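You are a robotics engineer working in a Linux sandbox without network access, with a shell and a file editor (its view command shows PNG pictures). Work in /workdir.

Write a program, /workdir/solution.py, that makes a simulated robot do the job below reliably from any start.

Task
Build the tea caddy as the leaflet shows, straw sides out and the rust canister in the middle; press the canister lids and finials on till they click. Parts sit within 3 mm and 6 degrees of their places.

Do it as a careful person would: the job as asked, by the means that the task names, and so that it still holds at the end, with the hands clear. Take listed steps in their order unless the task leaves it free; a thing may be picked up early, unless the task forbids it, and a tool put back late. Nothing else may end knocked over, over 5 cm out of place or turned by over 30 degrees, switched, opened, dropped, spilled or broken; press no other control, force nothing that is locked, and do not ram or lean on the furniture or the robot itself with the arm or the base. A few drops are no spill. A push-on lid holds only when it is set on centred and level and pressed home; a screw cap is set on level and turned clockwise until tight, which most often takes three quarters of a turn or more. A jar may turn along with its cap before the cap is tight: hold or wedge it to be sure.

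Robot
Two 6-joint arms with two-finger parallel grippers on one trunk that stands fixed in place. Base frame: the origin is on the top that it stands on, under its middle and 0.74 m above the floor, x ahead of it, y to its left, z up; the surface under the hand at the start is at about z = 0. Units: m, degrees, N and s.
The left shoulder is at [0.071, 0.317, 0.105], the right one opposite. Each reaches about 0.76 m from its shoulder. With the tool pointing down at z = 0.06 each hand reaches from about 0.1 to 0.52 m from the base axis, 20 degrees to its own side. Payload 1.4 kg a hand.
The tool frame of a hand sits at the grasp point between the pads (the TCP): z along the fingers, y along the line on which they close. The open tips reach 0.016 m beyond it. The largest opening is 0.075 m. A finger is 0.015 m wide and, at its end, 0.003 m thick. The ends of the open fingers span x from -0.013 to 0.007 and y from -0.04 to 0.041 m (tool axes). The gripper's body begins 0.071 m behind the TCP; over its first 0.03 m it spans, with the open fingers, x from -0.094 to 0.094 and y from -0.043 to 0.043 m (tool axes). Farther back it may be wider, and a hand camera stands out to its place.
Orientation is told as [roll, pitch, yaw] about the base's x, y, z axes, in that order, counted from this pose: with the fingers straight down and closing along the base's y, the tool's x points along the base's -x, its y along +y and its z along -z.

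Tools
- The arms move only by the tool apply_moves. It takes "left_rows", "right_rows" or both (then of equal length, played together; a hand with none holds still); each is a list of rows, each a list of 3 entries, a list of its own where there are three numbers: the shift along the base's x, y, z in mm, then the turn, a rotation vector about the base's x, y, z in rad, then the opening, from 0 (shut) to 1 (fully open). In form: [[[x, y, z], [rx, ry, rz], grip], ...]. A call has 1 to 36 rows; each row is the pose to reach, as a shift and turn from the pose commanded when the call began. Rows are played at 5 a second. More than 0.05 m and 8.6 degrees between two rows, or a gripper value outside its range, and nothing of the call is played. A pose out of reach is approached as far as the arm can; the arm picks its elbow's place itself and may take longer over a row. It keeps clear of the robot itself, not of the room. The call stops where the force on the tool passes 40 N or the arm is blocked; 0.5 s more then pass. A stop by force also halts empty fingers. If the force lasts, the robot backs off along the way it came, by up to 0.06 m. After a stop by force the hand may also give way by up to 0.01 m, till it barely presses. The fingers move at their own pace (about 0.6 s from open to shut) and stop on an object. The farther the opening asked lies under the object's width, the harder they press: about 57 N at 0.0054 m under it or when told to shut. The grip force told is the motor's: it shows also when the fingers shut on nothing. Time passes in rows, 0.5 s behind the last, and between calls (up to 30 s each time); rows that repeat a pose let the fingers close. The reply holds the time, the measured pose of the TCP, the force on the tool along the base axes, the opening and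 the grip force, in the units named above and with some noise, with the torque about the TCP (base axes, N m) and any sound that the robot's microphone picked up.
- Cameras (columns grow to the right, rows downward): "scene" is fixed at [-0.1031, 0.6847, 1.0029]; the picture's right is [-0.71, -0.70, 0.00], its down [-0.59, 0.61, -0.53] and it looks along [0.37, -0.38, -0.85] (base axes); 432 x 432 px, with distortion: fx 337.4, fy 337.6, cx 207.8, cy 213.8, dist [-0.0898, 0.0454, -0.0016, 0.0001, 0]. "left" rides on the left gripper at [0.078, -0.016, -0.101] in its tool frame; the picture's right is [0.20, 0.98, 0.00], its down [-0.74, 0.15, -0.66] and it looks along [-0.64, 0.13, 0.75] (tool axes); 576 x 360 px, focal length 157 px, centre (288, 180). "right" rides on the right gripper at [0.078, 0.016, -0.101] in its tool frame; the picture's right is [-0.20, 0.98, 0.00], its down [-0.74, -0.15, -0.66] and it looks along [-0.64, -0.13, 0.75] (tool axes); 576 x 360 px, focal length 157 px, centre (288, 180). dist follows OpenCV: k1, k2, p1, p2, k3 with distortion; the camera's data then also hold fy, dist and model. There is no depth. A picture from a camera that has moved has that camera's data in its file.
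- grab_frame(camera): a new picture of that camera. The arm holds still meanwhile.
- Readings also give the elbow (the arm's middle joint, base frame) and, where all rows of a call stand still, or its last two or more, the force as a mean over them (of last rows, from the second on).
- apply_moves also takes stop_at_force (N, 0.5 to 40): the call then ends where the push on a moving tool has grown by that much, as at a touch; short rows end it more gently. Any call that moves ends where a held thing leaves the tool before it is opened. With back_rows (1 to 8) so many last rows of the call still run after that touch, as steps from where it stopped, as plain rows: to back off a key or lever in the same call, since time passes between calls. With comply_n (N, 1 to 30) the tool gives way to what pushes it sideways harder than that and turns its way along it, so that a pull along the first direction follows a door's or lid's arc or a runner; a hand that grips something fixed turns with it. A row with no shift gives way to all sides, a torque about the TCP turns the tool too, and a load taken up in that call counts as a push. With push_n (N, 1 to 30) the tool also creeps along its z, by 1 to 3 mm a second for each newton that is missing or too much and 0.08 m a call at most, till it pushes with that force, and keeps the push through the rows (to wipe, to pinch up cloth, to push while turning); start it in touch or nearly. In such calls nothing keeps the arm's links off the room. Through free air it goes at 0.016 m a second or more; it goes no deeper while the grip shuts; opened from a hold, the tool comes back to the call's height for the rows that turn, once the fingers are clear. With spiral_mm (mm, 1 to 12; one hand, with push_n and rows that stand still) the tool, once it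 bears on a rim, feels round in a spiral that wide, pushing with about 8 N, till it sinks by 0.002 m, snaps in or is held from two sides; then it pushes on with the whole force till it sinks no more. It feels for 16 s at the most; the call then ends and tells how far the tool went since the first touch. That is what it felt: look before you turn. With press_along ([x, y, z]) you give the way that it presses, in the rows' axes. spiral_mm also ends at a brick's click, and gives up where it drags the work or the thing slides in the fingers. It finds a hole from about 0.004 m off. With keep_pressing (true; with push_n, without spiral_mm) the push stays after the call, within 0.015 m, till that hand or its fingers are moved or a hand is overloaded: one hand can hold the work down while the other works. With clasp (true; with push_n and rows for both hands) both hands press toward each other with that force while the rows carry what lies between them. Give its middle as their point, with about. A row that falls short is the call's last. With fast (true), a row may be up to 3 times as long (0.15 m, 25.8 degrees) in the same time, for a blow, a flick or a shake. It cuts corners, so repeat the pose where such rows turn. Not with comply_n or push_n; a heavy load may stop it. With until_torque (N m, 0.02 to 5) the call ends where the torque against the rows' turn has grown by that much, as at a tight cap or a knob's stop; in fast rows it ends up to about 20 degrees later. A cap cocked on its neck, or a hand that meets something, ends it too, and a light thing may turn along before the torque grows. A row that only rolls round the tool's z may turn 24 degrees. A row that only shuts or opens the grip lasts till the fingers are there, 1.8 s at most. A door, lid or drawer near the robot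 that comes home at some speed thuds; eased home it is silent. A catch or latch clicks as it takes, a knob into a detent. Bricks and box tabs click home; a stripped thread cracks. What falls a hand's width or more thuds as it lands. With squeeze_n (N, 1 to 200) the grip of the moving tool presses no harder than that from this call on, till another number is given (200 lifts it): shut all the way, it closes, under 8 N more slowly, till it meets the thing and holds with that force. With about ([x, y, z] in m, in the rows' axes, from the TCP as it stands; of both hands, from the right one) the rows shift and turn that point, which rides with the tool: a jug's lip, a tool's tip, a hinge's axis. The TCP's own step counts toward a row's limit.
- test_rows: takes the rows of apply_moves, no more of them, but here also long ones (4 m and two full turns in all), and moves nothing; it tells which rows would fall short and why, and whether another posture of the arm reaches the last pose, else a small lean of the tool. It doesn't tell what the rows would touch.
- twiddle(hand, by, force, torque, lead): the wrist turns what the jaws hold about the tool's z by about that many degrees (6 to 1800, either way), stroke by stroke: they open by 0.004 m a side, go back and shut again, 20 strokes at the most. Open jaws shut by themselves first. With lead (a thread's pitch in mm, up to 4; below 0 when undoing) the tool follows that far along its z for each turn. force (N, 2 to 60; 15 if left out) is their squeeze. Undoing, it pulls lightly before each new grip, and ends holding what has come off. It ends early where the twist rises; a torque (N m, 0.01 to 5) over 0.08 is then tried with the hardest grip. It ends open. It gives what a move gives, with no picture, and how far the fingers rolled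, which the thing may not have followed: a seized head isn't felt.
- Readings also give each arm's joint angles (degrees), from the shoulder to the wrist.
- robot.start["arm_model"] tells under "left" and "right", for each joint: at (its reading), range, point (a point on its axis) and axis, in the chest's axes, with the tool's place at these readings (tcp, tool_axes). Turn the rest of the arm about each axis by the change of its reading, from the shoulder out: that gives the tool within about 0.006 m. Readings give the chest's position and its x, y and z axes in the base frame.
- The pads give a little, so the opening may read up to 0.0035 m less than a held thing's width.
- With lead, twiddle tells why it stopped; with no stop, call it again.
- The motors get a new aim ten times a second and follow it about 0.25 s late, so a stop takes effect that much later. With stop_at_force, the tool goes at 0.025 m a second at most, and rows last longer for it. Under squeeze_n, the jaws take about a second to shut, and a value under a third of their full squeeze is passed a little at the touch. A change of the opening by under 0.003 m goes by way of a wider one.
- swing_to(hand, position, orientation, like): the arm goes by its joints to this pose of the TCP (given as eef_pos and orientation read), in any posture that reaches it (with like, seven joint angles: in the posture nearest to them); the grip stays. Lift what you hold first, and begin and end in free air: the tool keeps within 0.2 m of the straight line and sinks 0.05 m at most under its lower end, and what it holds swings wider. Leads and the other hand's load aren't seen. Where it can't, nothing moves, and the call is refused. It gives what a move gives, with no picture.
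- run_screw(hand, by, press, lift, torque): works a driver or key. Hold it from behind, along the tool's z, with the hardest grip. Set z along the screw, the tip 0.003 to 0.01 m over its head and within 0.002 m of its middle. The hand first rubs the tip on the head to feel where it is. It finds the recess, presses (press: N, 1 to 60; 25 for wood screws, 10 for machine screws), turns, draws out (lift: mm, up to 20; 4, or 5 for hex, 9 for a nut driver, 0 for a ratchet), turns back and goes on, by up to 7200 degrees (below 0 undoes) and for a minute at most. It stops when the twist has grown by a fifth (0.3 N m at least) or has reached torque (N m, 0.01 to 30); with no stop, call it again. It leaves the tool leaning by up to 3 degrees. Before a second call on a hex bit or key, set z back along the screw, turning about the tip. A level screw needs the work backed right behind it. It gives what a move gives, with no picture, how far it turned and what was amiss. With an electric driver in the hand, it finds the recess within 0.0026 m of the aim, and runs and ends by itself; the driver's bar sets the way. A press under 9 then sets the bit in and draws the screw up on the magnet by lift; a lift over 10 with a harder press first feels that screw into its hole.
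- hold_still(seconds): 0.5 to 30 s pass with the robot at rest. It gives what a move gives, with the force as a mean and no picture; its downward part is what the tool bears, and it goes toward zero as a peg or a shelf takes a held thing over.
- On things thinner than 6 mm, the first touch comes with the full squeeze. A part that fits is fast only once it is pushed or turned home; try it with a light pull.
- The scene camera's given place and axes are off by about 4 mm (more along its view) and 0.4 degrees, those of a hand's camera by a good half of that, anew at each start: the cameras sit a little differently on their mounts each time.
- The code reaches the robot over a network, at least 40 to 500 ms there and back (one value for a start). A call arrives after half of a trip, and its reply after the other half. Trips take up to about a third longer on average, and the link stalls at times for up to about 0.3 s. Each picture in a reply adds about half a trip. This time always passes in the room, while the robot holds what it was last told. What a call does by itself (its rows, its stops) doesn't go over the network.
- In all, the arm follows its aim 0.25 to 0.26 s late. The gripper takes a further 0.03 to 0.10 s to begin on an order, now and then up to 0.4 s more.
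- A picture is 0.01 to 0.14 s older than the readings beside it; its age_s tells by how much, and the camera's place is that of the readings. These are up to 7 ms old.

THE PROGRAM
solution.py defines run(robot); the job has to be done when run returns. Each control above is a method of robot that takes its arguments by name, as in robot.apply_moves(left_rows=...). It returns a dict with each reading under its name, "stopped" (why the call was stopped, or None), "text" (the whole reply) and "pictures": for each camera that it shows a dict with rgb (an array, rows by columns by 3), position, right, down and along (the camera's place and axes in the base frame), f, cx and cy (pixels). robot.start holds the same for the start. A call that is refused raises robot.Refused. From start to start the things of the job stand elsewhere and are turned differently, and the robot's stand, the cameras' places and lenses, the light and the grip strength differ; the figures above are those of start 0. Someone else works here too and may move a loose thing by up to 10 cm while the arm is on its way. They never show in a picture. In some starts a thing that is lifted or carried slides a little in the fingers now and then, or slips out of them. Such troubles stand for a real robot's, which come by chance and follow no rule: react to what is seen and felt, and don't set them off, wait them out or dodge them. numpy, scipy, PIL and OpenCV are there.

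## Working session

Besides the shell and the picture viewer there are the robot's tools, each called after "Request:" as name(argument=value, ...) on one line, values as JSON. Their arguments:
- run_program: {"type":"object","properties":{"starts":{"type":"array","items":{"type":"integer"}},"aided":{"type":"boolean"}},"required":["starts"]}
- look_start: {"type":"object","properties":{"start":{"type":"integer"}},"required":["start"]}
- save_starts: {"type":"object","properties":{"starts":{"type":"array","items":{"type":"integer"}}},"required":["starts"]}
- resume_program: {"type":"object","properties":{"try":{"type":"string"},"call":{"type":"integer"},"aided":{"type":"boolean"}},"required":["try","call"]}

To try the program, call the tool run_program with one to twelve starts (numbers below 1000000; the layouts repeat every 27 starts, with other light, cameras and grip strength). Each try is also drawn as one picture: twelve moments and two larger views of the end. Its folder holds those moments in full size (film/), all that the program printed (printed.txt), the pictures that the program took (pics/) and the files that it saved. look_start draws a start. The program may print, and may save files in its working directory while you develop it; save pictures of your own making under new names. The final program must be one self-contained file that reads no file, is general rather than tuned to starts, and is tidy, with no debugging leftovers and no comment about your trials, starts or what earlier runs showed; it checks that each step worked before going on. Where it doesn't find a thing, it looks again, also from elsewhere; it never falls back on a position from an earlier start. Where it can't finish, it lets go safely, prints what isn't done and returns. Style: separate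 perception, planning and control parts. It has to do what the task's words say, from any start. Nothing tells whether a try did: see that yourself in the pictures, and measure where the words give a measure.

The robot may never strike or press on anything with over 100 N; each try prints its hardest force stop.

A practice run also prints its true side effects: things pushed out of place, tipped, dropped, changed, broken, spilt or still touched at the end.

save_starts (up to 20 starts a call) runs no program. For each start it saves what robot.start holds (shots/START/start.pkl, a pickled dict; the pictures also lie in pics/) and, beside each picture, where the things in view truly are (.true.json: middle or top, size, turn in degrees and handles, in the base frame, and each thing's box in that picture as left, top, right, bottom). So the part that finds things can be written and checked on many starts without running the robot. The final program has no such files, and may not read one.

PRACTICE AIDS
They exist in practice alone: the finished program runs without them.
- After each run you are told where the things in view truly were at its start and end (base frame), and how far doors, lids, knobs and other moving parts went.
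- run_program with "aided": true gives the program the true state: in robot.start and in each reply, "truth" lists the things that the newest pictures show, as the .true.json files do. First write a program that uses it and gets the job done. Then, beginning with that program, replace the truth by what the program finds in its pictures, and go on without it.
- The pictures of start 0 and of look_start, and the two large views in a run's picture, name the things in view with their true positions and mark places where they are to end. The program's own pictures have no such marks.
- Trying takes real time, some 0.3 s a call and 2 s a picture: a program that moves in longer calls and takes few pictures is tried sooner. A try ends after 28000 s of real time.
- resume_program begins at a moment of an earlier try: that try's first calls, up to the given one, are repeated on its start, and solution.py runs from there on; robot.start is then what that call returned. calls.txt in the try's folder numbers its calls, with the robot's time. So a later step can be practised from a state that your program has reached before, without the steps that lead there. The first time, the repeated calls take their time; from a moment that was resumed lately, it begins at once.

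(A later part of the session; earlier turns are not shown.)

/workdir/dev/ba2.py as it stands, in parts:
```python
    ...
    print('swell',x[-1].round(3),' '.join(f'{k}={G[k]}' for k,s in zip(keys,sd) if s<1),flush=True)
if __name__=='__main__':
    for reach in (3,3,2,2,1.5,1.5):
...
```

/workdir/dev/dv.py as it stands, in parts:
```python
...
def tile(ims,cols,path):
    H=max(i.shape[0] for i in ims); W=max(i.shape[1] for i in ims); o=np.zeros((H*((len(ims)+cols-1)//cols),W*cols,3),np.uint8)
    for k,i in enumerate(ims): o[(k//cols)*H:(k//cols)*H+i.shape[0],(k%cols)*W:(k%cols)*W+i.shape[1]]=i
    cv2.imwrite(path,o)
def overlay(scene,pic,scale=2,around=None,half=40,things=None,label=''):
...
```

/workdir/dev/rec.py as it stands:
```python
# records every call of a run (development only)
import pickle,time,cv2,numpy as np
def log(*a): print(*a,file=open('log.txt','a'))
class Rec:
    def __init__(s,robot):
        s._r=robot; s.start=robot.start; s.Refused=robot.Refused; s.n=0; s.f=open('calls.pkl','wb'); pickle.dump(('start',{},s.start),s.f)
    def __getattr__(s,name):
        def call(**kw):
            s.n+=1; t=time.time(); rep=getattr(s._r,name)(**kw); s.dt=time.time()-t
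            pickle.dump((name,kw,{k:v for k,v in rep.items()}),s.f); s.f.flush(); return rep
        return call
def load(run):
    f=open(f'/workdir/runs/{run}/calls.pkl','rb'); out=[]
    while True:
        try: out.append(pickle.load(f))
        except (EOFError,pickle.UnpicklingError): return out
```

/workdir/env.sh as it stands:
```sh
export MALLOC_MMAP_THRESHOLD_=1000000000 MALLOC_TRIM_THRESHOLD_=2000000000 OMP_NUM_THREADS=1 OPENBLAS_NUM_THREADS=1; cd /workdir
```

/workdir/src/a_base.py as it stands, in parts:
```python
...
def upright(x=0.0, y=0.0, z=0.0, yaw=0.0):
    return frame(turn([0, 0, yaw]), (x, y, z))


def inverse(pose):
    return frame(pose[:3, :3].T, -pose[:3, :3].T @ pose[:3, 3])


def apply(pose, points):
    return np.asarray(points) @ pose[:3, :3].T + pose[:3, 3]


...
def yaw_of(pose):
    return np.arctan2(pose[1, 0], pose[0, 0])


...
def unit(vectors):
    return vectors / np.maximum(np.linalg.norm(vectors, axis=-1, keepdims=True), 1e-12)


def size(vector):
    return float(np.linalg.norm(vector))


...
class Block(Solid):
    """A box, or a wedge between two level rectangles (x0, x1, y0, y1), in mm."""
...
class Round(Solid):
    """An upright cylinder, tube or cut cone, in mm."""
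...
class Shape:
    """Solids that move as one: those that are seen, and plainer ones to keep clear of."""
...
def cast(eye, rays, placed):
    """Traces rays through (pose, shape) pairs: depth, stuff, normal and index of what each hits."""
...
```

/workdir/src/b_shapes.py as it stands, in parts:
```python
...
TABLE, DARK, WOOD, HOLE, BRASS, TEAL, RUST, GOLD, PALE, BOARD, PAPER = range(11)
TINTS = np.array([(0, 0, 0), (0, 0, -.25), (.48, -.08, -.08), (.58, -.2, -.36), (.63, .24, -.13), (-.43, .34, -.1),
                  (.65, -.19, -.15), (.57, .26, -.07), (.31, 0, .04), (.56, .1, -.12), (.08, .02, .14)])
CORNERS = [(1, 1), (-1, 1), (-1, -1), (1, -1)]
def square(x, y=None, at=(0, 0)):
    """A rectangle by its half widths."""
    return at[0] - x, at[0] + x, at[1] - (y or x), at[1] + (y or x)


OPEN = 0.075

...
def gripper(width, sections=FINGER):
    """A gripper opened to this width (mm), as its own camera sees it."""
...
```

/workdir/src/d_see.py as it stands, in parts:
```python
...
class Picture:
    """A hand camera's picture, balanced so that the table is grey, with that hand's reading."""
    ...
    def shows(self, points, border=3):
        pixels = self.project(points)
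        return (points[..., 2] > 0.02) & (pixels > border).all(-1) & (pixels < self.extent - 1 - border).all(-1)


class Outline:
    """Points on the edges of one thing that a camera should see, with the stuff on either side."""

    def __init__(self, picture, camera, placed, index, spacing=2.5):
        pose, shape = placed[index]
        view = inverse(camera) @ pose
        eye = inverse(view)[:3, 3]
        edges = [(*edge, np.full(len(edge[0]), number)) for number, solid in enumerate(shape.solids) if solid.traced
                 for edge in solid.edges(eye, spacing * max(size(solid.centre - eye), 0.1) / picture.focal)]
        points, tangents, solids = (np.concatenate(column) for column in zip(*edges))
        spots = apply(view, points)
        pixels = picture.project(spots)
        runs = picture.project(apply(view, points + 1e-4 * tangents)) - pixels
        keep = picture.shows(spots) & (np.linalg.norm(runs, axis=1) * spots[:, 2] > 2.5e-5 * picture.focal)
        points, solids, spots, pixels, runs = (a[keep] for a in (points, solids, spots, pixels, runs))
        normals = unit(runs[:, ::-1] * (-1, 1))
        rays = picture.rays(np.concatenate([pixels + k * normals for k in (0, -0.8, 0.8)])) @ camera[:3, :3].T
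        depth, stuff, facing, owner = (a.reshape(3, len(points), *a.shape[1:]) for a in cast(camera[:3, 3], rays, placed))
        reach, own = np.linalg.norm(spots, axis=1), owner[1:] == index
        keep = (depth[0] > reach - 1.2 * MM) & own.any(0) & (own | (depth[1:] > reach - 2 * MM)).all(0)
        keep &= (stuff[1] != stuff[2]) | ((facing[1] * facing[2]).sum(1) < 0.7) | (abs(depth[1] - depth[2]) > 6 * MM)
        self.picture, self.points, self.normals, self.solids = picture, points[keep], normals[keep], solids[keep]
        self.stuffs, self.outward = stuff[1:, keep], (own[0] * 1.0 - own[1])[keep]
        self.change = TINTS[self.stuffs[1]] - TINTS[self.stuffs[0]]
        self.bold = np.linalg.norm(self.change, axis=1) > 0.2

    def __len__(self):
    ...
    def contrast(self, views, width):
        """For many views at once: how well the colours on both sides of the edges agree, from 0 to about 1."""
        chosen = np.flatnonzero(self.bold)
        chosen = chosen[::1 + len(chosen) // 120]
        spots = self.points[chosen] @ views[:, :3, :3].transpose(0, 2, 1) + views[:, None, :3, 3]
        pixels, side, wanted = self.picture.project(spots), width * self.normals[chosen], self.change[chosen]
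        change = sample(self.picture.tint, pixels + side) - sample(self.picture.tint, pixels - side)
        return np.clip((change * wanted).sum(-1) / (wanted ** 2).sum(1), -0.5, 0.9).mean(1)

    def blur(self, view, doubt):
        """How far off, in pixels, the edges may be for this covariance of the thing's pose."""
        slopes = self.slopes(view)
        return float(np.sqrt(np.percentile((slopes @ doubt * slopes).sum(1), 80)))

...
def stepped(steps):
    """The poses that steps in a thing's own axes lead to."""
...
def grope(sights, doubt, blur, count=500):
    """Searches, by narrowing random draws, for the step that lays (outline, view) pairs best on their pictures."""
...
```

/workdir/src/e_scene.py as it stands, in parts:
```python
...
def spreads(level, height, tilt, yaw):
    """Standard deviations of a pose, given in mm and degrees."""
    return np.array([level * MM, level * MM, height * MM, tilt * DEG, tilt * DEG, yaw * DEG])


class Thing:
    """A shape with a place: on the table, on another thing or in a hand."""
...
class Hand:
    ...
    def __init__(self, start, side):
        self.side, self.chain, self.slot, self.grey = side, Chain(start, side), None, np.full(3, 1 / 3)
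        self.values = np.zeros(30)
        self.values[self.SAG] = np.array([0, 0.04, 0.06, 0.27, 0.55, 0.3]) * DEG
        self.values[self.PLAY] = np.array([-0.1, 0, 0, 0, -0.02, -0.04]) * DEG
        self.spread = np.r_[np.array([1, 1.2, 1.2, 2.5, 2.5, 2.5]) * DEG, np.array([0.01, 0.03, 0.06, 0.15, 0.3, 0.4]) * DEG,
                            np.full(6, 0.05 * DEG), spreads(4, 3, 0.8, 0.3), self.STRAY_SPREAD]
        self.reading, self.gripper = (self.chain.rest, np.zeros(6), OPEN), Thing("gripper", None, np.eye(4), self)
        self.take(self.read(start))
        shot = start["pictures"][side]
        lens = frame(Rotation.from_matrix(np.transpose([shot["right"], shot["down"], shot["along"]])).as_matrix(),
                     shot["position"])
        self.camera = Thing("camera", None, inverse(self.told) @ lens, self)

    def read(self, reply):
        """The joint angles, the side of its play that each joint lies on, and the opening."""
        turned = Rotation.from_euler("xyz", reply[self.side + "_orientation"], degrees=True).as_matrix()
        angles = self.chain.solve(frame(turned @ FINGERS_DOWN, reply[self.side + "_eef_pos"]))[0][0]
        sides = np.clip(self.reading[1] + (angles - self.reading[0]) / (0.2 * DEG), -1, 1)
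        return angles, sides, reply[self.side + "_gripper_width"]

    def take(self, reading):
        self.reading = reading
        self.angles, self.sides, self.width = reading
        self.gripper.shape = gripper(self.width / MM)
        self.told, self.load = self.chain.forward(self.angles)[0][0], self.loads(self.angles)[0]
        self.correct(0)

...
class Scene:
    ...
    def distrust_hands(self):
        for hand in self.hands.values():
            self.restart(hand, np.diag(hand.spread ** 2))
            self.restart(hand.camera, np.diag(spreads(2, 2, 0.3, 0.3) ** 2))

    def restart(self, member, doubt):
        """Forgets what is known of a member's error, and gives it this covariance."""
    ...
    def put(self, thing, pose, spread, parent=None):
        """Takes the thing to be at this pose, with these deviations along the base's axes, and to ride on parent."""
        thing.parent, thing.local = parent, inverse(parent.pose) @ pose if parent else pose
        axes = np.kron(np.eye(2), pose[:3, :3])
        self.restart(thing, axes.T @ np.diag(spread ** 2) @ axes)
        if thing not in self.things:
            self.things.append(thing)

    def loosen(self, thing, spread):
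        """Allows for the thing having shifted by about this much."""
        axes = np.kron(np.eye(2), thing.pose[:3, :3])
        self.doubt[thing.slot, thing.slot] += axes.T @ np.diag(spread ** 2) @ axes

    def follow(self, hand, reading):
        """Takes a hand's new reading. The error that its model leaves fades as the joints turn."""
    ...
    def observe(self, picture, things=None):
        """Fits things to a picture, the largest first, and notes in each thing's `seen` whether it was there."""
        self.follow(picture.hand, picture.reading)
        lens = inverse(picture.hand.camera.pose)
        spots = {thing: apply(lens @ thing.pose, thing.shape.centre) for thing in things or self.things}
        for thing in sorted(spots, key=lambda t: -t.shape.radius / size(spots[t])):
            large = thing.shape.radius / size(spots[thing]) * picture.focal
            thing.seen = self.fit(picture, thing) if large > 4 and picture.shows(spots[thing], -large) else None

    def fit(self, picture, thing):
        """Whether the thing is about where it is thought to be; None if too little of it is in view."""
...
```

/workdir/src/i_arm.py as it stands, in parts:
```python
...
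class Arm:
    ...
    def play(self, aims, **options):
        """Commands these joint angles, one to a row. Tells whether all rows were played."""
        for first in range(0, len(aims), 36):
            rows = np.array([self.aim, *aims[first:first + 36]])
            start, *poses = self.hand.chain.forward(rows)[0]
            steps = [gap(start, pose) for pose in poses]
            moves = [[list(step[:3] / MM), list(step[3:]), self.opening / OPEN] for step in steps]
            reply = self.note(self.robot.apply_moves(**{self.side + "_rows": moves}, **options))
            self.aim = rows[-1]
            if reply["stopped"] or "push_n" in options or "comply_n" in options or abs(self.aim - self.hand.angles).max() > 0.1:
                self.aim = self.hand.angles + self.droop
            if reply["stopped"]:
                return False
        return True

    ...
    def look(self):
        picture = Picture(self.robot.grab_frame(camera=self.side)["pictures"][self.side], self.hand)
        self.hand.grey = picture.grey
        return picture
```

Request:
run_program(starts=[0,2,5,9,18,21], aided=true)

```text
start 0: the program ran to its end; ended at 60 s after 26 calls; force stops 0; side effects: none; picture: runs/008_start0/film.png
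truly, at the start (base frame, m): caddy plinth middle [0.337, 0.208, 0.048], turned -24.0 degrees; teal tea canister middle [0.248, 0.655, 0.021], turned 79.0 degrees; rust tea canister middle [0.473, 0.558, 0.021], turned -1.0 degrees; golden tea canister middle [0.466, 0.636, 0.021], turned -29.0 degrees; grooved post middle [0.167, 0.587, 0.03], turned 61.0 degrees; grooved post middle [0.352, 0.724, 0.03], turned -54.0 degrees; grooved post middle [0.627, 0.568, 0.03], turned -30.0 degrees; grooved post middle [0.278, 0.373, 0.03], turned 7.0 degrees; short straw panel middle [0.199, 0.467, 0.035], turned -78.0 degrees; short straw panel middle [0.238, 0.476, 0.035], turned -78.0 degrees; long straw panel middle [0.277, 0.484, 0.035], turned -78.0 degrees; long straw panel middle [0.316, 0.492, 0.035], turned -78.0 degrees; caddy collar middle [0.302, -0.051, 0.005], turned -91.0 degrees; sunburst lid middle [0.45, -0.014, 0.016], turned -88.0 degrees; canister lid middle [0.328, -0.205, 0.006], turned 166.0 degrees; canister lid middle [0.57, -0.1, 0.006], turned -73.0 degrees
truly, at the end (base frame, m): caddy plinth middle [0.337, 0.208, 0.048], turned -24.0 degrees; teal tea canister middle [0.248, 0.655, 0.021], turned 79.0 degrees; rust tea canister middle [0.473, 0.558, 0.021], turned -1.0 degrees; golden tea canister middle [0.466, 0.636, 0.021], turned -29.0 degrees; grooved post middle [0.167, 0.587, 0.03], turned 61.0 degrees; grooved post middle [0.352, 0.724, 0.03], turned -54.0 degrees; grooved post middle [0.627, 0.568, 0.03], turned -30.0 degrees; grooved post middle [0.278, 0.373, 0.03], turned 7.0 degrees; short straw panel middle [0.199, 0.467, 0.035], turned -78.0 degrees; short straw panel middle [0.238, 0.476, 0.035], turned -78.0 degrees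; long straw panel middle [0.277, 0.484, 0.035], turned -78.0 degrees; long straw panel middle [0.316, 0.492, 0.035], turned -78.0 degrees; caddy collar middle [0.302, -0.051, 0.005], turned -91.0 degrees; sunburst lid middle [0.45, -0.014, 0.016], turned -88.0 degrees; canister lid middle [0.328, -0.205, 0.006], turned 166.0 degrees; canister lid middle [0.57, -0.1, 0.006], turned -73.0 degrees

start 2: the program ran to its end; ended at 60 s after 26 calls; force stops 0; side effects: none; picture: runs/008_start2/film.png
truly, at the start (base frame, m): caddy plinth middle [0.224, 0.239, 0.048], turned -92.0 degrees; teal tea canister middle [0.319, 0.607, 0.021], turned 140.0 degrees; rust tea canister middle [0.424, 0.638, 0.021], turned 4.0 degrees; golden tea canister middle [0.544, 0.583, 0.021], turned 82.0 degrees; grooved post middle [0.283, 0.677, 0.03], turned 62.0 degrees; grooved post middle [0.506, 0.481, 0.03], turned -137.0 degrees; grooved post middle [0.434, 0.563, 0.03], turned 108.0 degrees; grooved post middle [0.499, 0.285, 0.03], turned -35.0 degrees; short straw panel middle [0.202, 0.408, 0.035], turned -67.0 degrees; short straw panel middle [0.239, 0.424, 0.035], turned -67.0 degrees; long straw panel middle [0.275, 0.44, 0.035], turned -67.0 degrees; long straw panel middle [0.312, 0.455, 0.035], turned -67.0 degrees; caddy collar middle [0.258, -0.034, 0.005], turned -120.0 degrees; sunburst lid middle [0.471, -0.024, 0.016], turned 50.0 degrees; canister lid middle [0.209, -0.214, 0.006], turned -51.0 degrees; canister lid middle [0.346, -0.23, 0.006], turned -23.0 degrees
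truly, at the end (base frame, m): caddy plinth middle [0.224, 0.239, 0.048], turned -92.0 degrees; teal tea canister middle [0.319, 0.607, 0.021], turned 140.0 degrees; rust tea canister middle [0.424, 0.638, 0.021], turned 4.0 degrees; golden tea canister middle [0.544, 0.583, 0.021], turned 82.0 degrees; grooved post middle [0.283, 0.677, 0.03], turned 62.0 degrees; grooved post middle [0.506, 0.481, 0.03], turned -137.0 degrees; grooved post middle [0.434, 0.563, 0.03], turned 108.0 degrees; grooved post middle [0.499, 0.285, 0.03], turned -35.0 degrees; short straw panel middle [0.202, 0.408, 0.035], turned -67.0 degrees; short straw panel middle [0.239, 0.424, 0.035], turned -67.0 degrees; long straw panel middle [0.275, 0.44, 0.035], turned -67.0 degrees; long straw panel middle [0.312, 0.455, 0.035], turned -67.0 degrees; caddy collar middle [0.258, -0.034, 0.005], turned -120.0 degrees; sunburst lid middle [0.471, -0.024, 0.016], turned 50.0 degrees; canister lid middle [0.209, -0.214, 0.006], turned -51.0 degrees; canister lid middle [0.346, -0.23, 0.006], turned -23.0 degrees

start 5: the program ran to its end; ended at 55 s after 26 calls; force stops 0; side effects: none; picture: runs/008_start5/film.png
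truly, at the start (base frame, m): caddy plinth middle [0.252, 0.211, 0.048], turned -11.0 degrees; teal tea canister middle [0.422, 0.485, 0.021], turned -99.0 degrees; rust tea canister middle [0.329, 0.62, 0.021], turned -10.0 degrees; golden tea canister middle [0.482, 0.417, 0.021], turned 8.0 degrees; grooved post middle [0.473, 0.659, 0.03], turned 111.0 degrees; grooved post middle [0.474, 0.243, 0.03], turned 161.0 degrees; grooved post middle [0.134, 0.422, 0.012], turned -52.0 degrees; grooved post middle [0.525, 0.626, 0.03], turned 56.0 degrees; short straw panel middle [0.216, 0.451, 0.035], turned -117.0 degrees; short straw panel middle [0.251, 0.432, 0.035], turned -117.0 degrees; long straw panel middle [0.287, 0.414, 0.035], turned -117.0 degrees; long straw panel middle [0.322, 0.395, 0.035], turned -117.0 degrees; caddy collar middle [0.223, -0.026, 0.005], turned -64.0 degrees; sunburst lid middle [0.45, -0.037, 0.016], turned -81.0 degrees; canister lid middle [0.465, -0.174, 0.006], turned 147.0 degrees; canister lid middle [0.578, -0.274, 0.006], turned -150.0 degrees
truly, at the end (base frame, m): caddy plinth middle [0.252, 0.211, 0.048], turned -11.0 degrees; teal tea canister middle [0.422, 0.485, 0.021], turned -99.0 degrees; rust tea canister middle [0.329, 0.62, 0.021], turned -10.0 degrees; golden tea canister middle [0.482, 0.417, 0.021], turned 8.0 degrees; grooved post middle [0.473, 0.659, 0.03], turned 111.0 degrees; grooved post middle [0.474, 0.243, 0.03], turned 161.0 degrees; grooved post middle [0.134, 0.422, 0.012], turned -52.0 degrees; grooved post middle [0.525, 0.626, 0.03], turned 56.0 degrees; short straw panel middle [0.216, 0.451, 0.035], turned -117.0 degrees; short straw panel middle [0.251, 0.432, 0.035], turned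 -117.0 degrees; long straw panel middle [0.287, 0.414, 0.035], turned -117.0 degrees; long straw panel middle [0.322, 0.395, 0.035], turned -117.0 degrees; caddy collar middle [0.223, -0.026, 0.005], turned -64.0 degrees; sunburst lid middle [0.45, -0.037, 0.016], turned -81.0 degrees; canister lid middle [0.465, -0.174, 0.006], turned 147.0 degrees; canister lid middle [0.578, -0.274, 0.006], turned -150.0 degrees

start 9: the program ran to its end; ended at 58 s after 26 calls; force stops 0; side effects: none; picture: runs/008_start9/film.png
truly, at the start (base frame, m): caddy plinth middle [0.307, 0.231, 0.048], turned -93.0 degrees; teal tea canister middle [0.427, 0.648, 0.021], turned -137.0 degrees; rust tea canister middle [0.21, 0.729, 0.021], turned 23.0 degrees; golden tea canister middle [0.266, 0.641, 0.021], turned -42.0 degrees; grooved post middle [0.426, 0.558, 0.03], turned 7.0 degrees; grooved post middle [0.501, 0.541, 0.03], turned 95.0 degrees; grooved post middle [0.552, 0.532, 0.03], turned -100.0 degrees; grooved post middle [0.155, 0.192, 0.03], turned 37.0 degrees; short straw panel middle [0.169, 0.465, 0.035], turned -92.0 degrees; short straw panel middle [0.209, 0.464, 0.035], turned -92.0 degrees; long straw panel middle [0.249, 0.462, 0.035], turned -92.0 degrees; long straw panel middle [0.289, 0.461, 0.035], turned -92.0 degrees; caddy collar middle [0.215, -0.045, 0.005], turned -151.0 degrees; sunburst lid middle [0.463, -0.041, 0.016], turned -176.0 degrees; canister lid middle [0.362, -0.193, 0.006], turned 134.0 degrees; canister lid middle [0.432, -0.152, 0.006], turned 179.0 degrees
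truly, at the end (base frame, m): caddy plinth middle [0.307, 0.231, 0.048], turned -93.0 degrees; teal tea canister middle [0.427, 0.648, 0.021], turned -137.0 degrees; rust tea canister middle [0.21, 0.729, 0.021], turned 23.0 degrees; golden tea canister middle [0.266, 0.641, 0.021], turned -42.0 degrees; grooved post middle [0.426, 0.558, 0.03], turned 7.0 degrees; grooved post middle [0.501, 0.541, 0.03], turned 95.0 degrees; grooved post middle [0.552, 0.532, 0.03], turned -100.0 degrees; grooved post middle [0.155, 0.192, 0.03], turned 37.0 degrees; short straw panel middle [0.169, 0.465, 0.035], turned -92.0 degrees; short straw panel middle [0.209, 0.464, 0.035], turned -92.0 degrees; long straw panel middle [0.249, 0.462, 0.035], turned -92.0 degrees; long straw panel middle [0.289, 0.461, 0.035], turned -92.0 degrees; caddy collar middle [0.215, -0.045, 0.005], turned -151.0 degrees; sunburst lid middle [0.463, -0.041, 0.016], turned -176.0 degrees; canister lid middle [0.362, -0.193, 0.006], turned 134.0 degrees; canister lid middle [0.432, -0.152, 0.006], turned 179.0 degrees

start 18: the program crashed; ended at 40 s after 21 calls; force stops 0; side effects: none; picture: runs/008_start18/film.png
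truly, at the start (base frame, m): caddy plinth middle [0.362, 0.186, 0.048], turned -139.0 degrees; teal tea canister middle [0.736, 0.429, 0.021], turned -144.0 degrees; rust tea canister middle [0.694, 0.517, 0.021], turned -168.0 degrees; golden tea canister middle [0.653, 0.305, 0.021], turned 62.0 degrees; grooved post middle [0.621, 0.239, 0.03], turned 180.0 degrees; grooved post middle [0.609, 0.374, 0.03], turned 26.0 degrees; grooved post middle [0.396, 0.358, 0.03], turned 165.0 degrees; grooved post middle [0.262, 0.353, 0.03], turned 168.0 degrees; short straw panel middle [0.446, 0.497, 0.035], turned -149.0 degrees; short straw panel middle [0.467, 0.463, 0.035], turned -149.0 degrees; long straw panel middle [0.488, 0.429, 0.035], turned -149.0 degrees; long straw panel middle [0.509, 0.394, 0.035], turned -149.0 degrees; caddy collar middle [0.136, 0.094, 0.005], turned -130.0 degrees; sunburst lid middle [0.28, -0.046, 0.016], turned -131.0 degrees; canister lid middle [0.192, -0.242, 0.006], turned 170.0 degrees; canister lid middle [0.23, -0.169, 0.006], turned -165.0 degrees
truly, at the end (base frame, m): caddy plinth middle [0.362, 0.186, 0.048], turned -139.0 degrees; teal tea canister middle [0.736, 0.429, 0.021], turned -144.0 degrees; rust tea canister middle [0.694, 0.517, 0.021], turned -168.0 degrees; golden tea canister middle [0.653, 0.305, 0.021], turned 62.0 degrees; grooved post middle [0.621, 0.239, 0.03], turned 180.0 degrees; grooved post middle [0.609, 0.374, 0.03], turned 26.0 degrees; grooved post middle [0.396, 0.358, 0.03], turned 165.0 degrees; grooved post middle [0.262, 0.353, 0.03], turned 168.0 degrees; short straw panel middle [0.446, 0.497, 0.035], turned -149.0 degrees; short straw panel middle [0.467, 0.463, 0.035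], turned -149.0 degrees; long straw panel middle [0.488, 0.429, 0.035], turned -149.0 degrees; long straw panel middle [0.509, 0.394, 0.035], turned -149.0 degrees; caddy collar middle [0.136, 0.094, 0.005], turned -130.0 degrees; sunburst lid middle [0.28, -0.046, 0.016], turned -131.0 degrees; canister lid middle [0.192, -0.242, 0.006], turned 170.0 degrees; canister lid middle [0.23, -0.169, 0.006], turned -165.0 degrees
Traceback (most recent call last):
  File "solution.py", line 13, in run
    t=time.time(); a.travel(np.array(v)*DEG,[(np.eye(4),CLUTTER)]); t1=time.time(); a.look()
                   ~~~~~~~~^^^^^^^^^^^^^^^^^^^^^^^^^^^^^^^^^^^^^^^
  File "/workdir/dev/_all.py", line 889, in travel
core.Trouble: the right arm was stopped on its way

start 21: the program ran to its end; ended at 56 s after 26 calls; force stops 0; side effects: none; picture: runs/008_start21/film.png
truly, at the start (base frame, m): caddy plinth middle [0.34, 0.23, 0.048], turned -90.0 degrees; teal tea canister middle [0.152, 0.433, 0.021], turned 174.0 degrees; rust tea canister middle [0.587, 0.508, 0.021], turned 177.0 degrees; golden tea canister middle [0.378, 0.665, 0.021], turned 141.0 degrees; grooved post middle [0.256, 0.59, 0.03], turned -147.0 degrees; grooved post middle [0.453, 0.537, 0.03], turned -86.0 degrees; grooved post middle [0.507, 0.155, 0.03], turned -48.0 degrees; grooved post middle [0.197, 0.319, 0.03], turned 102.0 degrees; short straw panel middle [0.378, 0.437, 0.035], turned -99.0 degrees; short straw panel middle [0.418, 0.43, 0.035], turned -99.0 degrees; long straw panel middle [0.457, 0.424, 0.035], turned -99.0 degrees; long straw panel middle [0.497, 0.418, 0.035], turned -99.0 degrees; caddy collar middle [0.348, 0.021, 0.005], turned 6.0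 degrees; sunburst lid middle [0.515, -0.008, 0.016], turned 90.0 degrees; canister lid middle [0.346, -0.132, 0.006], turned 113.0 degrees; canister lid middle [0.611, -0.089, 0.006], turned 57.0 degrees
truly, at the end (base frame, m): caddy plinth middle [0.34, 0.23, 0.048], turned -90.0 degrees; teal tea canister middle [0.152, 0.433, 0.021], turned 174.0 degrees; rust tea canister middle [0.587, 0.508, 0.021], turned 177.0 degrees; golden tea canister middle [0.378, 0.665, 0.021], turned 141.0 degrees; grooved post middle [0.256, 0.59, 0.03], turned -147.0 degrees; grooved post middle [0.453, 0.537, 0.03], turned -86.0 degrees; grooved post middle [0.507, 0.155, 0.03], turned -48.0 degrees; grooved post middle [0.197, 0.319, 0.03], turned 102.0 degrees; short straw panel middle [0.378, 0.437, 0.035], turned -99.0 degrees; short straw panel middle [0.418, 0.43, 0.035], turned -99.0 degrees; long straw panel middle [0.457, 0.424, 0.035], turned -99.0 degrees; long straw panel middle [0.497, 0.418, 0.035], turned -99.0 degrees; caddy collar middle [0.348, 0.021, 0.005], turned 6.0 degrees; sunburst lid middle [0.515, -0.008, 0.016], turned 90.0 degrees; canister lid middle [0.346, -0.132, 0.006], turned 113.0 degrees; canister lid middle [0.611, -0.089, 0.006], turned 57.0 degrees
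```

```bash
. /workdir/env.sh; cat runs/008_start18/log.txt; python3 - <<'E'
import sys; sys.path.insert(0,'dev')
from rec import *
c=load('008_start18'); print(c[-1][2]['text'][:900]); print(c[-3][2]['right_joint angles'], len(c[-1][1]['right_rows']))
E
ls runs/008_start18/film
```

```text
left [ 0.04 -0.03 -0.01 -0.03  0.36  0.03] [-0.03  0.01 -0.06  0.07 -0.1   0.  ] 9.6 3.8 1.4
left [-0.22  0.15  0.36 -0.4  -0.11 -0.02] [ 0.08 -0.07 -0.24  0.27 -0.05  0.01] 11.8 1.7 0.9
left [ 0.01 -0.59 -0.03  0.43  0.    0.1 ] [ 0.07  0.23 -0.22  0.06 -0.05  0.01] 14.1 1.5 0.9
left [ 0.    0.04 -0.07  0.01 -0.08 -0.32] [ 0.07  0.21 -0.19  0.05 -0.01  0.17] 16.4 1.4 1.1
left [ 0.2   0.   -0.18 -0.38  0.09  0.41] [-0.03  0.21 -0.1   0.05 -0.06 -0.03] 20.4 2.3 0.8
left [-0.1   0.41 -0.06  0.06 -0.32 -0.17] [ 0.02  0.   -0.1   0.02  0.12  0.05] 26.7 3.8 1.3
left [ 0.07 -0.21  0.06  0.08 -0.06  0.04] [-0.01  0.11 -0.13 -0.02  0.15  0.04] 30.9 3.0 0.9
left [-0.11 -0.18  0.48 -0.04  0.16 -0.04] [ 0.05  0.2  -0.37  0.01  0.07  0.04] 34.6 2.7 1.1
right [ 0.02  0.03  0.05 -0.08  0.11  0.22] [-0.01  0.16 -0.19  0.06  0.   -0.24] 37.2 1.9 0.9
time: 39.9
left_eef_pos: [0.155, 0.5164, 0.2199]
left_orientation: [17.3, -21.8, -16.9]
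left_force: [0.8, -0.1, 0.7]
left_moment: [0.03, -0.01, 0.0]
left_gripper_width: 0.0749
left_finger_force: 0.1
left_joint angles: [-70.1, -20.1, 0.0, 100.4, 80.1, 70.2, -80.1]
left_elbow: [0.0366, 0.2349, 0.3547]
right_eef_pos: [0.3237, -0.1702, 0.2555]
right_orientation: [42.4, 29.7, -38.1]
right_force: [0.4, 0.1, 0.9]
right_moment: [0.0, 0.05, 0.04]
right_gripper_width: 0.075
right_finger_force: 0.0
right_joint angles: [-4.1, -0.8, 0.0, 94.3, 79.9, 40.2, 48.8]
right_elbow: [0.0752, -0.2998, 0.3696]
right joints allow a turn about the tool's z of: [70.0, -180.0]
the right forearm leant on something, up to 21 N
chest position: [0.0, 0.0001, 0.1052]
chest axes: [[1.0, 0.0, 0.0], [0.0, 1.0, 0.0], [0.0, 0.0, 1.0]]
stops so far: 1
stopped in row 10 (right hand): the arm was blocked (forearm on something o
[20.1, 0.1, 0.0, 89.9, 80.0, 40.1, 20.2] 23
00_0s.png
01_10s.png
02_10s.png
03_16s.png
04_16s.png
05_27s.png
06_27s.png
07_35s.png
08_35s.png
09_40s.png
10_40s.png
11_40s.png
```

View /workdir/runs/008_start18/film.png

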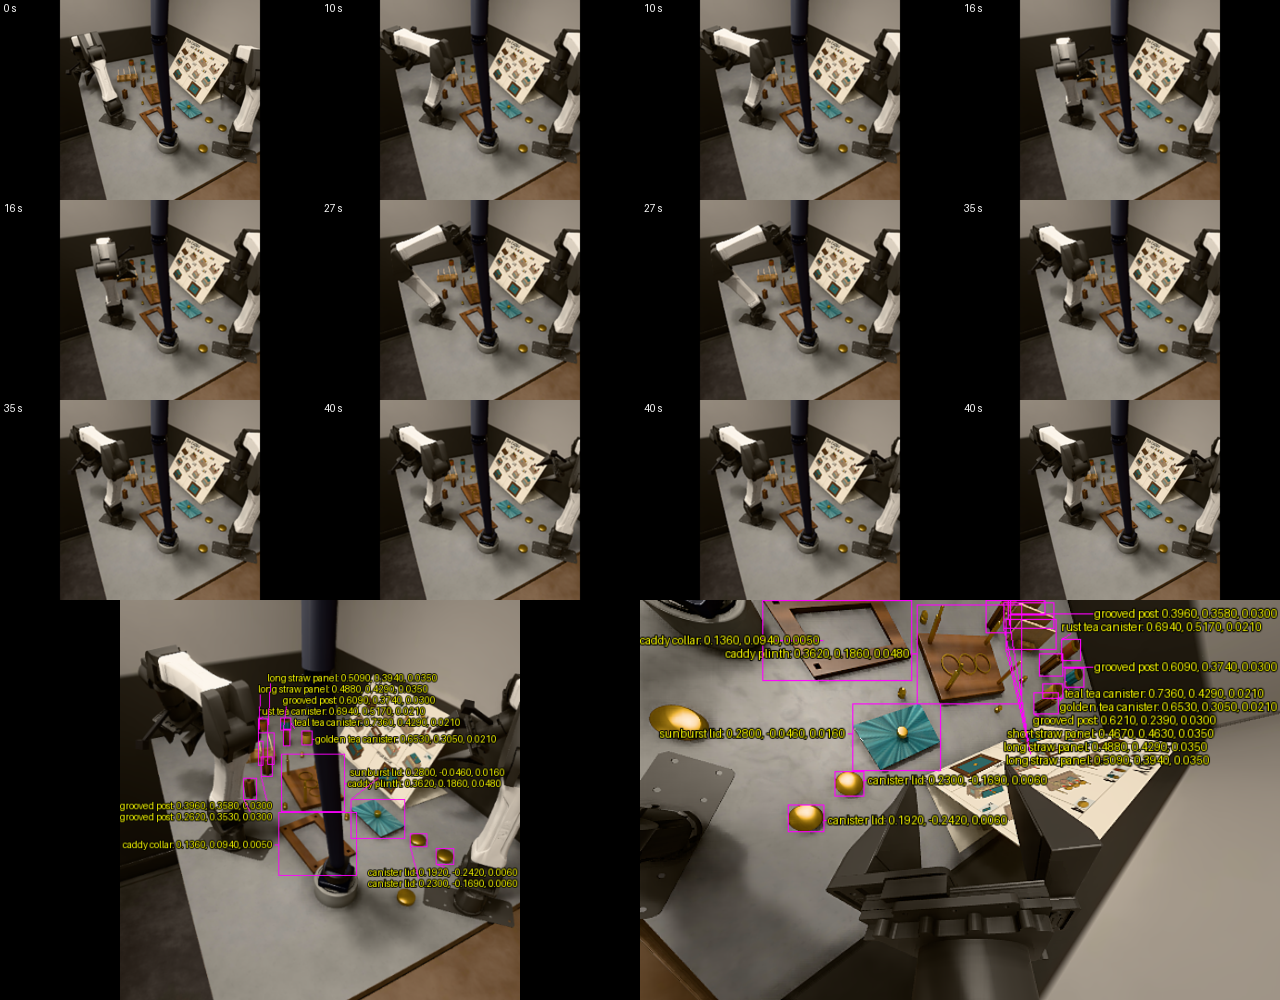

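```bash
. /workdir/env.sh; python3 - <<'E'
s=open('src/d_see.py').read()
s=s.replace('''        return np.clip((change * wanted).sum(-1) / (wanted ** 2).sum(1), -0.5, 0.9).mean(1)''','''        square = (wanted ** 2).sum(1)
        astray = abs(change[..., 0] * wanted[:, 1] - change[..., 1] * wanted[:, 0]) / square
        return (np.clip((change * wanted).sum(-1) / square, -0.5, 0.8) - np.clip(astray - 0.2, 0, 0.4)).mean(1) / 0.8''')
s=s.replace("axis=1) > 0.2\n","axis=1) > 0.15\n")
s=s.replace('''

class Outline:''','''
    def likeness(self, stuffs):
        """How much each pixel looks like one of these stuffs, from 0 to 1."""
        if PAPER in stuffs:
            table = np.median(self.tint[..., 2][np.linalg.norm(self.tint[..., :2], axis=-1) < 0.1])
            return np.clip((self.tint[..., 2] - table - 0.06) / 0.04, 0, 1)
        depth = np.linalg.norm(self.tint[..., :2], axis=-1)
        nearest = (self.tint[..., :2] @ unit(TINTS[list(stuffs), :2]).T.astype(np.float32)).max(-1) / (depth + 1e-6)
        return np.clip((depth - 0.12) / 0.1, 0, 1) * np.clip((nearest - 0.88) / 0.08, 0, 1)


class Outline:''')
open('src/d_see.py','w').write(s)

s=open('src/b_shapes.py').read()
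a=s.index('OPEN = 0.075')
s=s[:a]+'''
RODS = [(80 * i, 50 * j) for i, j in CORNERS]
RINGS = [(-47, 0), (0, 0), (47, 0)]

PLINTH = Shape([Block(WOOD, 0, 16, square(99.4, 69.6))]
               + [Block(BRASS, 16, 74, square(3.6, at=rod)) for rod in RODS]
               + [Round(BRASS, 74, 92.5, 2.9, at=rod) for rod in RODS]
               + [Round(BRASS, 16, 20.6, 23.4, at=ring, bore=21) for ring in RINGS],
               [Block(WOOD, 0, 16, square(100, 70)), Block(BRASS, 16, 20.6, square(70.5, 23.5))]
               + [Round(BRASS, 16, 96, 5, 4, at=rod) for rod in RODS])


def canister(stuff):
    return Shape([Round(BRASS, 0, 3, 20.15), Round(stuff, 3, 35.2, 20.15), Round(BRASS, 35.2, 42.3, 19.3, 18.3, bore=17.5),
                  Round(BRASS, 35.2, 35.3, 19.3, traced=False)], [Round(stuff, 0, 42.5, 20.4)])


def panel(half):
    """A panel with its straw side towards -y."""
    return Shape([Block(PALE, 0, 58.5, square(half - 0.6, 2.27)),
                  Block(TEAL, 0, 58.5, square(half - 0.6, 0.03, (0, -2.27)), traced=False),
                  Block(BOARD, 0, 58.5, square(half - 0.6, 0.03, (0, 2.27)), traced=False)],
                 [Block(PALE, 0, 59, square(half, 2.5))])


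CAP = Shape([Round(BRASS, 0, 9.3, 20.85), Round(BRASS, 9.3, 12, 20.85, 8, traced=False)], [Round(BRASS, 0, 12, 21.3)])
POST = Shape([Block(WOOD, 0, 59, square(4.2, at=(7.45 * i, 7.45 * j))) for i, j in CORNERS]
             + [Block(WOOD, 0, 59, square(8.25, 3.25)), Block(WOOD, 0, 59, square(3.25, 8.25)),
                Block(HOLE, 59, 59.05, square(4.27))], [Block(WOOD, 0, 59.5, square(12))])
COLLAR_BARS = [(-93.75, 93.75, 38.25, 63.85), (-93.75, 93.75, -63.85, -38.25),
               (68.2, 93.75, -38.25, 38.25), (-93.75, -68.2, -38.25, 38.25)]
COLLAR = Shape([Block(WOOD, 0, 9.2, bar) for bar in COLLAR_BARS]
               + [Block(HOLE, 9.2, 9.25, square(3.9, at=rod)) for rod in RODS],
               [Block(WOOD, 0, 10, bar) for bar in COLLAR_BARS])
FINIAL = Shape([Round(BRASS, 0, 11.8, 7.05), Round(BRASS, 11.8, 16.5, 5, traced=False), Round(BRASS, 16.5, 21.8, 6.5, 1.9)],
               [Round(BRASS, 0, 23, 7.3)])
SUNBURST = Shape([Block(WOOD, 0, 4.4, square(67, 37.5)), Block(WOOD, 4.4, 11.4, square(70.2, 43.7)),
                  Block(TEAL, 11.4, 11.45, square(70.2, 43.7), traced=False),
                  Round(BRASS, 11.4, 18.8, 6, 9.5, traced=False), Round(BRASS, 18.8, 28.8, 9.55)],
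                 [Block(TEAL, 0, 11.5, square(70.5, 44)), Round(BRASS, 11.5, 31, 9.8)])
RACK = Shape([Block(BOARD, 0, 16.2, square(34.9, 76))])
LEAFLET = Shape([Block(PAPER, 0, 285, (0, 2, -210, 210), (104, 106, -210, 210))],
                [Block(PAPER, 0, 295, (-6, 190, -218, 218), (98, 120, -218, 218))])

'''+s[a:]
open('src/b_shapes.py','w').write(s)
E
cat > src/f_find.py <<'E'


# =============================================================================
# Perception: finding things whose place is not known
# =============================================================================

class Search:
    """Looks for shapes in pictures, leaving out the pixels that known things account for."""
    CELL = 0.0025

    def __init__(self, scene, pictures, low=(-0.05, -0.45), high=(0.85, 0.9), without=()):
        self.low, self.cells = np.array(low), np.ceil((np.array(high) - low) / self.CELL).astype(int)
        self.placed = [(thing.pose, thing.shape) for thing in scene.things if thing not in without]
        self.views = []
        for picture in pictures:
            grid = np.stack(np.meshgrid(*(np.arange(0.5, n, 2) for n in picture.extent)), -1)
            rays = picture.rays(grid).reshape(-1, 3) @ picture.camera[:3, :3].T
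            self.views.append((picture, rays, (picture.tint[..., 2] > 0.2 * np.log(55)).astype(np.float32)))
            self.mask(self.views[-1], self.placed + picture.own)

    @staticmethod
    def mask(view, placed):
        picture, rays, free = view
        hidden = (cast(picture.camera[:3, 3], rays, placed)[3] >= 0).reshape(picture.extent[::-1] // 2).astype(np.uint8)
        free[cv2.dilate(cv2.resize(hidden, tuple(picture.extent), interpolation=cv2.INTER_NEAREST), np.ones((3, 3))) > 0] = 0

    def account_for(self, pose, shape):
        self.placed.append((pose, shape))
        for view in self.views:
            self.mask(view, [(pose, shape)])

    def plan(self, images, height):
        """What the pictures agree on in a level plane, seen from above."""
        total, weight = 0, 1e-3
        x, y = np.meshgrid(*(low + self.CELL * np.arange(n, dtype=np.float32) for low, n in zip(self.low, self.cells)))
        plane = np.array([[self.CELL, 0, self.low[0]], [0, self.CELL, self.low[1]], [0, 0, height], [0, 0, 1]])
        for (picture, _, free), image in zip(self.views, images):
            lens = np.array([[picture.focal, 0, picture.middle[0]], [0, picture.focal, picture.middle[1]], [0, 0, 1]])
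            mapping, eye = lens @ inverse(picture.camera)[:3] @ plane, picture.camera[:3, 3]
            warped = cv2.warpPerspective(np.dstack([image * free, free]), mapping, tuple(self.cells),
                                         flags=cv2.INTER_LINEAR | cv2.WARP_INVERSE_MAP)
            ahead = (x - eye[0]) * picture.camera[0, 2] + (y - eye[1]) * picture.camera[1, 2] + (height - eye[2]) * picture.camera[2, 2]
            near = (ahead > 0.02) * 0.09 / np.maximum((x - eye[0]) ** 2 + (y - eye[1]) ** 2 + (height - eye[2]) ** 2, 0.04)
            total, weight = total + near * warped[..., 0], weight + near * warped[..., 1]
        return (total / (weight + 0.1)).astype(np.float32)

    def guesses(self, shape, rest, count, floor=0.0):
        """The poses where the shape's cross-sections best match what is seen, with their scores."""
        images = [picture.likeness({solid.stuff for solid in shape.solids}) for picture, _, _ in self.views]
        plans = [self.plan(images, floor + level) for level in rest.levels]
        reach = int((shape.radius + size(apply(rest.pose, shape.centre)[:2]) + 0.012) / self.CELL)
        grid = np.stack(np.meshgrid(*[np.arange(-reach, reach + 1) * self.CELL] * 2), -1)
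        scores = []
        for yaw in rest.yaws:
            score = 0
            for level, plan in zip(rest.levels, plans):
                local = apply(inverse(upright(yaw=yaw) @ rest.pose), np.dstack([grid, np.full(grid.shape[:2], level)]))
                distance = np.min([solid.distance(local) for solid in shape.solids], 0)
                inside, around = distance < 0.001, (distance > 0.004) & (distance < 0.011)
                score = score + cv2.filter2D(plan, -1, (inside / inside.sum() - around / around.sum()).astype(np.float32),
                                             borderType=cv2.BORDER_CONSTANT)
            scores.append(score / len(plans))
        best, yaws, found = np.max(scores, 0), np.argmax(scores, 0), []
        while len(found) < count and best.max() > 0.12:
            row, column = np.unravel_index(best.argmax(), best.shape)
            place = self.low + self.CELL * np.array([column, row])
            found.append((float(best.max()), upright(*place, floor, rest.yaws[yaws[row, column]]) @ rest.pose))
            cv2.circle(best, (int(column), int(row)), int(np.clip(0.6 * shape.radius, 0.012, 0.04) / self.CELL), 0, -1)
        return found

    def test(self, shape, pose, spread):
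        """Settles a guess on the nearest pictures. Gives how well its edges show there, and the better pose."""
        sights = []
        for picture, _, _ in sorted(self.views, key=lambda view: size(view[0].camera[:3, 3] - pose[:3, 3])):
            view = inverse(picture.camera) @ pose
            if len(sights) < 5 and picture.shows(apply(view, shape.centre), -0.5 * shape.radius / size(view[:3, 3]) * picture.focal):
                outline = Outline(picture, picture.camera, [(pose, shape)] + self.placed + picture.own, 0)
                sights += [(outline, view)] if outline.bold.sum() >= 8 else []
        if len(sights) < min(2, len(self.views)):
            return 0.0, pose
        doubt = in_own_axes(pose, spread)
        step, score = grope(sights, doubt, max(outline.blur(view, doubt) for outline, view in sights), 300)
        return score, pose @ stepped(step)

    def best(self, shape, rests, count, floor=0.0):
        """Up to so many places of the shape, the surest first."""
        tested = []
        for rest in rests:
            turn_by = rest.yaws[1] / DEG if len(rest.yaws) > 1 else 0.1
            for _, pose in self.guesses(shape, rest, count + 3, floor):
                tested.append(self.test(shape, pose, spreads(shape.radius / MM / 25 + 2.5, 0.5, 0.3, min(turn_by, 0.4 / shape.radius))))
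        found = []
        for score, pose in sorted(tested, key=lambda pair: -pair[0]):
            if score > 0.42 and all(size(apply(pose, shape.centre) - apply(other, shape.centre)) > 0.014 for _, other in found):
                found.append((score, pose))
        self.tested = tested
        return found[:count]


def in_own_axes(pose, spread):
    """The covariance, in a pose's own axes, of these deviations along the base's axes."""
    axes = np.kron(np.eye(2), pose[:3, :3])
    return axes.T @ np.diag(spread ** 2) @ axes


class Rest:
    """A way of lying on the table, with the heights (mm) and turns at which to look for it."""

    def __init__(self, levels, period=0, step=15, pose=np.eye(4)):
        self.levels, self.yaws, self.pose = np.array(levels) * MM, np.arange(0, period or 1, step) * DEG, pose
E
python3 - <<'E'
s=open('/workdir/src/e_scene.py').read()
s=s.replace('''        axes = np.kron(np.eye(2), pose[:3, :3])
        self.restart(thing, axes.T @ np.diag(spread ** 2) @ axes)''','''        self.restart(thing, in_own_axes(pose, spread))''')
s=s.replace('''        axes = np.kron(np.eye(2), thing.pose[:3, :3])
        self.doubt[thing.slot, thing.slot] += axes.T @ np.diag(spread ** 2) @ axes''','''        self.doubt[thing.slot, thing.slot] += in_own_axes(thing.pose, spread)''')
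s=s.replace('''        spots = {thing: apply(lens @ thing.pose, thing.shape.centre) for thing in things or self.things}
''','''        spots = {thing: apply(lens @ thing.pose, thing.shape.centre) for thing in things or self.things}
''')
s=s.replace('''picture.shows(spots[thing], -large) else None
''','''picture.shows(spots[thing], -large) else None
        picture.camera, picture.own = picture.hand.camera.pose, [(picture.hand.pose, picture.hand.gripper.shape)]
''')
open('/workdir/src/e_scene.py','w').write(s)
E
cat > dev/sv.py <<'E'
from dv import *
from rec import load
def survey(run):
    calls=load(run); start=calls[0][2]; sc=Scene(start); pics=[]; T={}
    for name,kw,rep in calls:
        for t in rep.get('truth') or []: T[t['name'],*t['centre']]=t
        if name=='apply_moves':
            h=sc.hands['left' if 'left_rows' in kw else 'right']; h.take(h.read(rep))
        elif name=='grab_frame':
            h=sc.hands[kw['camera']]; p=Picture(rep['pictures'][h.side],h); h.grey=p.grey; pics.append(p)
            p.camera,p.own=h.camera.pose,[(h.pose,h.gripper.shape)]
    return sc,pics,list(T.values())
if __name__=='__main__':
  ims=[]
  for s in (0,2,5,9,18,21):
    sc,pics,T=survey(f'008_start{s}'); t0=time.time(); pl=Thing('plinth',PLINTH,None); R=Rest([15],180,10)
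    G=[(g[0],i,g[1]) for i,p in enumerate(pics[:5]) for g in Search(sc,[p]).guesses(PLINTH,R,1)]
    print(s,[(round(g[0],2),g[1],g[2][:2,3].round(3).tolist(),round(yaw_of(g[2])/DEG)) for g in G],T[0]['centre'],T[0]['yaw'])
    g=max(G,key=lambda g:g[0]); sc.put(pl,g[2],spreads(12,.05,.03,5))
    for rep in range(2):
        o=[]
        for p in [pics[g[1]]]*(1-rep)+pics[:8]:
            sc.observe(p,[p.hand.gripper]); gs=p.hand.gripper.last['share']; sc.observe(p); o.append(f"{pl.seen} {gs:.2f}/{pl.last['share']:.2f}/{pl.last['contrast']:.2f}/{pl.last['blur']:.0f}/{pl.last['chi']:.0f}")
        print('  ',' '.join(o),pl.pose[:2,3]*1000,yaw_of(pl.pose)/DEG)
        if not rep: sc.distrust_hands(); sc.put(pl,pl.pose,spreads(3,.05,.03,1))
    S=Search(sc,pics[:8]); f=S.best(LEAFLET,[Rest([8,60],360,6)],1); print('  leaflet',[(round(a,2),p[:2,3].round(3).tolist(),round(yaw_of(p)/DEG)) for a,p in S.tested],round(time.time()-t0,1))
    lf=Thing('leaf',LEAFLET,None); sc.put(lf,max(S.tested,key=lambda a:a[0])[1],spreads(1,1,1,1))
    for p in pics[6:7]: sc.follow(p.hand,p.reading); ims.append(overlay(sc,p,1))
  tile(ims,3,'v/a.png')
E
python3 dev/sv.py
```

```text
0 [(0.66, 0, [0.32, 0.235], 160), (0.69, 1, [0.332, 0.227], 150), (0.4, 2, [0.348, 0.22], 150), (0.74, 3, [0.338, 0.217], 150), (0.63, 4, [0.345, 0.202], 160)] [0.337, 0.208, 0.048] -24.0
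   True 0.89/0.95/0.63/13/2 True 0.81/0.92/0.73/4/2 True 0.83/0.93/0.74/1/0 True 0.78/0.92/0.58/1/0 True 0.94/0.95/0.63/1/0 True 0.87/0.92/0.73/3/2 True 0.88/0.90/0.63/2/2 True 0.88/0.92/0.69/2/1 True 0.86/0.78/0.70/1/2 [331.32 209.72] 155.9894372928675
   True 0.78/0.91/0.71/17/0 True 0.78/0.94/0.73/1/0 True 0.76/0.93/0.58/1/0 True 0.91/0.95/0.65/1/0 True 0.88/0.92/0.72/3/1 True 0.90/0.91/0.61/2/1 True 0.89/0.92/0.70/2/0 True 0.84/0.77/0.70/1/2 [331.26 209.85] 155.92825972297007
  leaflet [(0.55, [0.557, 0.235], 180), (0.53, [0.558, 0.236], 180), (0.4, [0.557, 0.2], -180), (0.55, [0.558, 0.23], 0)] 19.1
2 [(0.63, 0, [0.223, 0.205], 90), (0.62, 1, [0.213, 0.212], 90), (0.38, 2, [0.24, -0.037], 60), (0.64, 3, [0.21, 0.227], 90), (0.69, 4, [0.218, 0.258], 90)] [0.224, 0.239, 0.048] -92.0
   True 0.88/0.93/0.77/23/5 True 0.53/0.96/0.73/8/6 True 0.87/0.97/0.69/1/0 True 0.86/0.95/0.47/1/0 True 0.73/0.93/0.53/1/0 True 0.89/0.93/0.82/1/1 True 0.94/0.95/0.49/2/1 True 0.86/0.97/0.79/2/1 True 0.92/0.88/0.79/2/5 [232.63 236.27] 87.79151184754129
   True 0.55/0.96/0.74/16/0 True 0.86/0.95/0.69/2/0 True 0.89/0.95/0.46/1/0 True 0.72/0.92/0.52/1/0 True 0.89/0.93/0.81/3/2 True 0.91/0.94/0.52/2/0 True 0.85/0.96/0.78/2/1 True 0.89/0.89/0.77/2/4 [232.54 236.26] 87.76676888700113
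  leaflet [(0.67, [0.578, 0.2], 1), (0.65, [0.577, 0.199], 1), (0.6, [0.578, 0.199], 1), (0.48, [0.574, 0.201], -1)] 20.4
5 [(0.71, 0, [0.238, 0.227], 170), (0.7, 1, [0.242, 0.23], 170), (0.36, 2, [0.223, 0.008], 120), (0.67, 3, [0.25, 0.217], 170), (0.67, 4, [0.252, 0.222], 160)] [0.252, 0.211, 0.048] -11.0
   True 0.79/0.96/0.74/19/4 True 0.80/0.97/0.75/0/1 True 0.79/0.95/0.75/2/3 True 0.79/0.93/0.55/1/1 True 0.66/0.89/0.51/1/1 True 0.83/0.94/0.78/3/1 True 0.93/0.93/0.56/2/1 True 0.84/0.95/0.70/2/1 True 0.92/0.89/0.71/1/1 [250.83 213.2 ] 169.2046785176192
   True 0.79/0.97/0.74/17/0 True 0.82/0.95/0.72/1/1 True 0.81/0.90/0.55/1/0 True 0.68/0.88/0.52/1/1 True 0.86/0.94/0.77/3/1 True 0.94/0.94/0.56/2/1 True 0.82/0.96/0.72/2/0 True 0.91/0.90/0.71/1/1 [250.76 213.27] 169.17426601045267
  leaflet [] 15.4Traceback (most recent call last):
  File "/workdir/dev/sv.py", line 27, in <module>
    lf=Thing('leaf',LEAFLET,None); sc.put(lf,max(S.tested,key=lambda a:a[0])[1],spreads(1,1,1,1))
                                             ~~~^^^^^^^^^^^^^^^^^^^^^^^^^^^^
ValueError: max() iterable argument is empty
```

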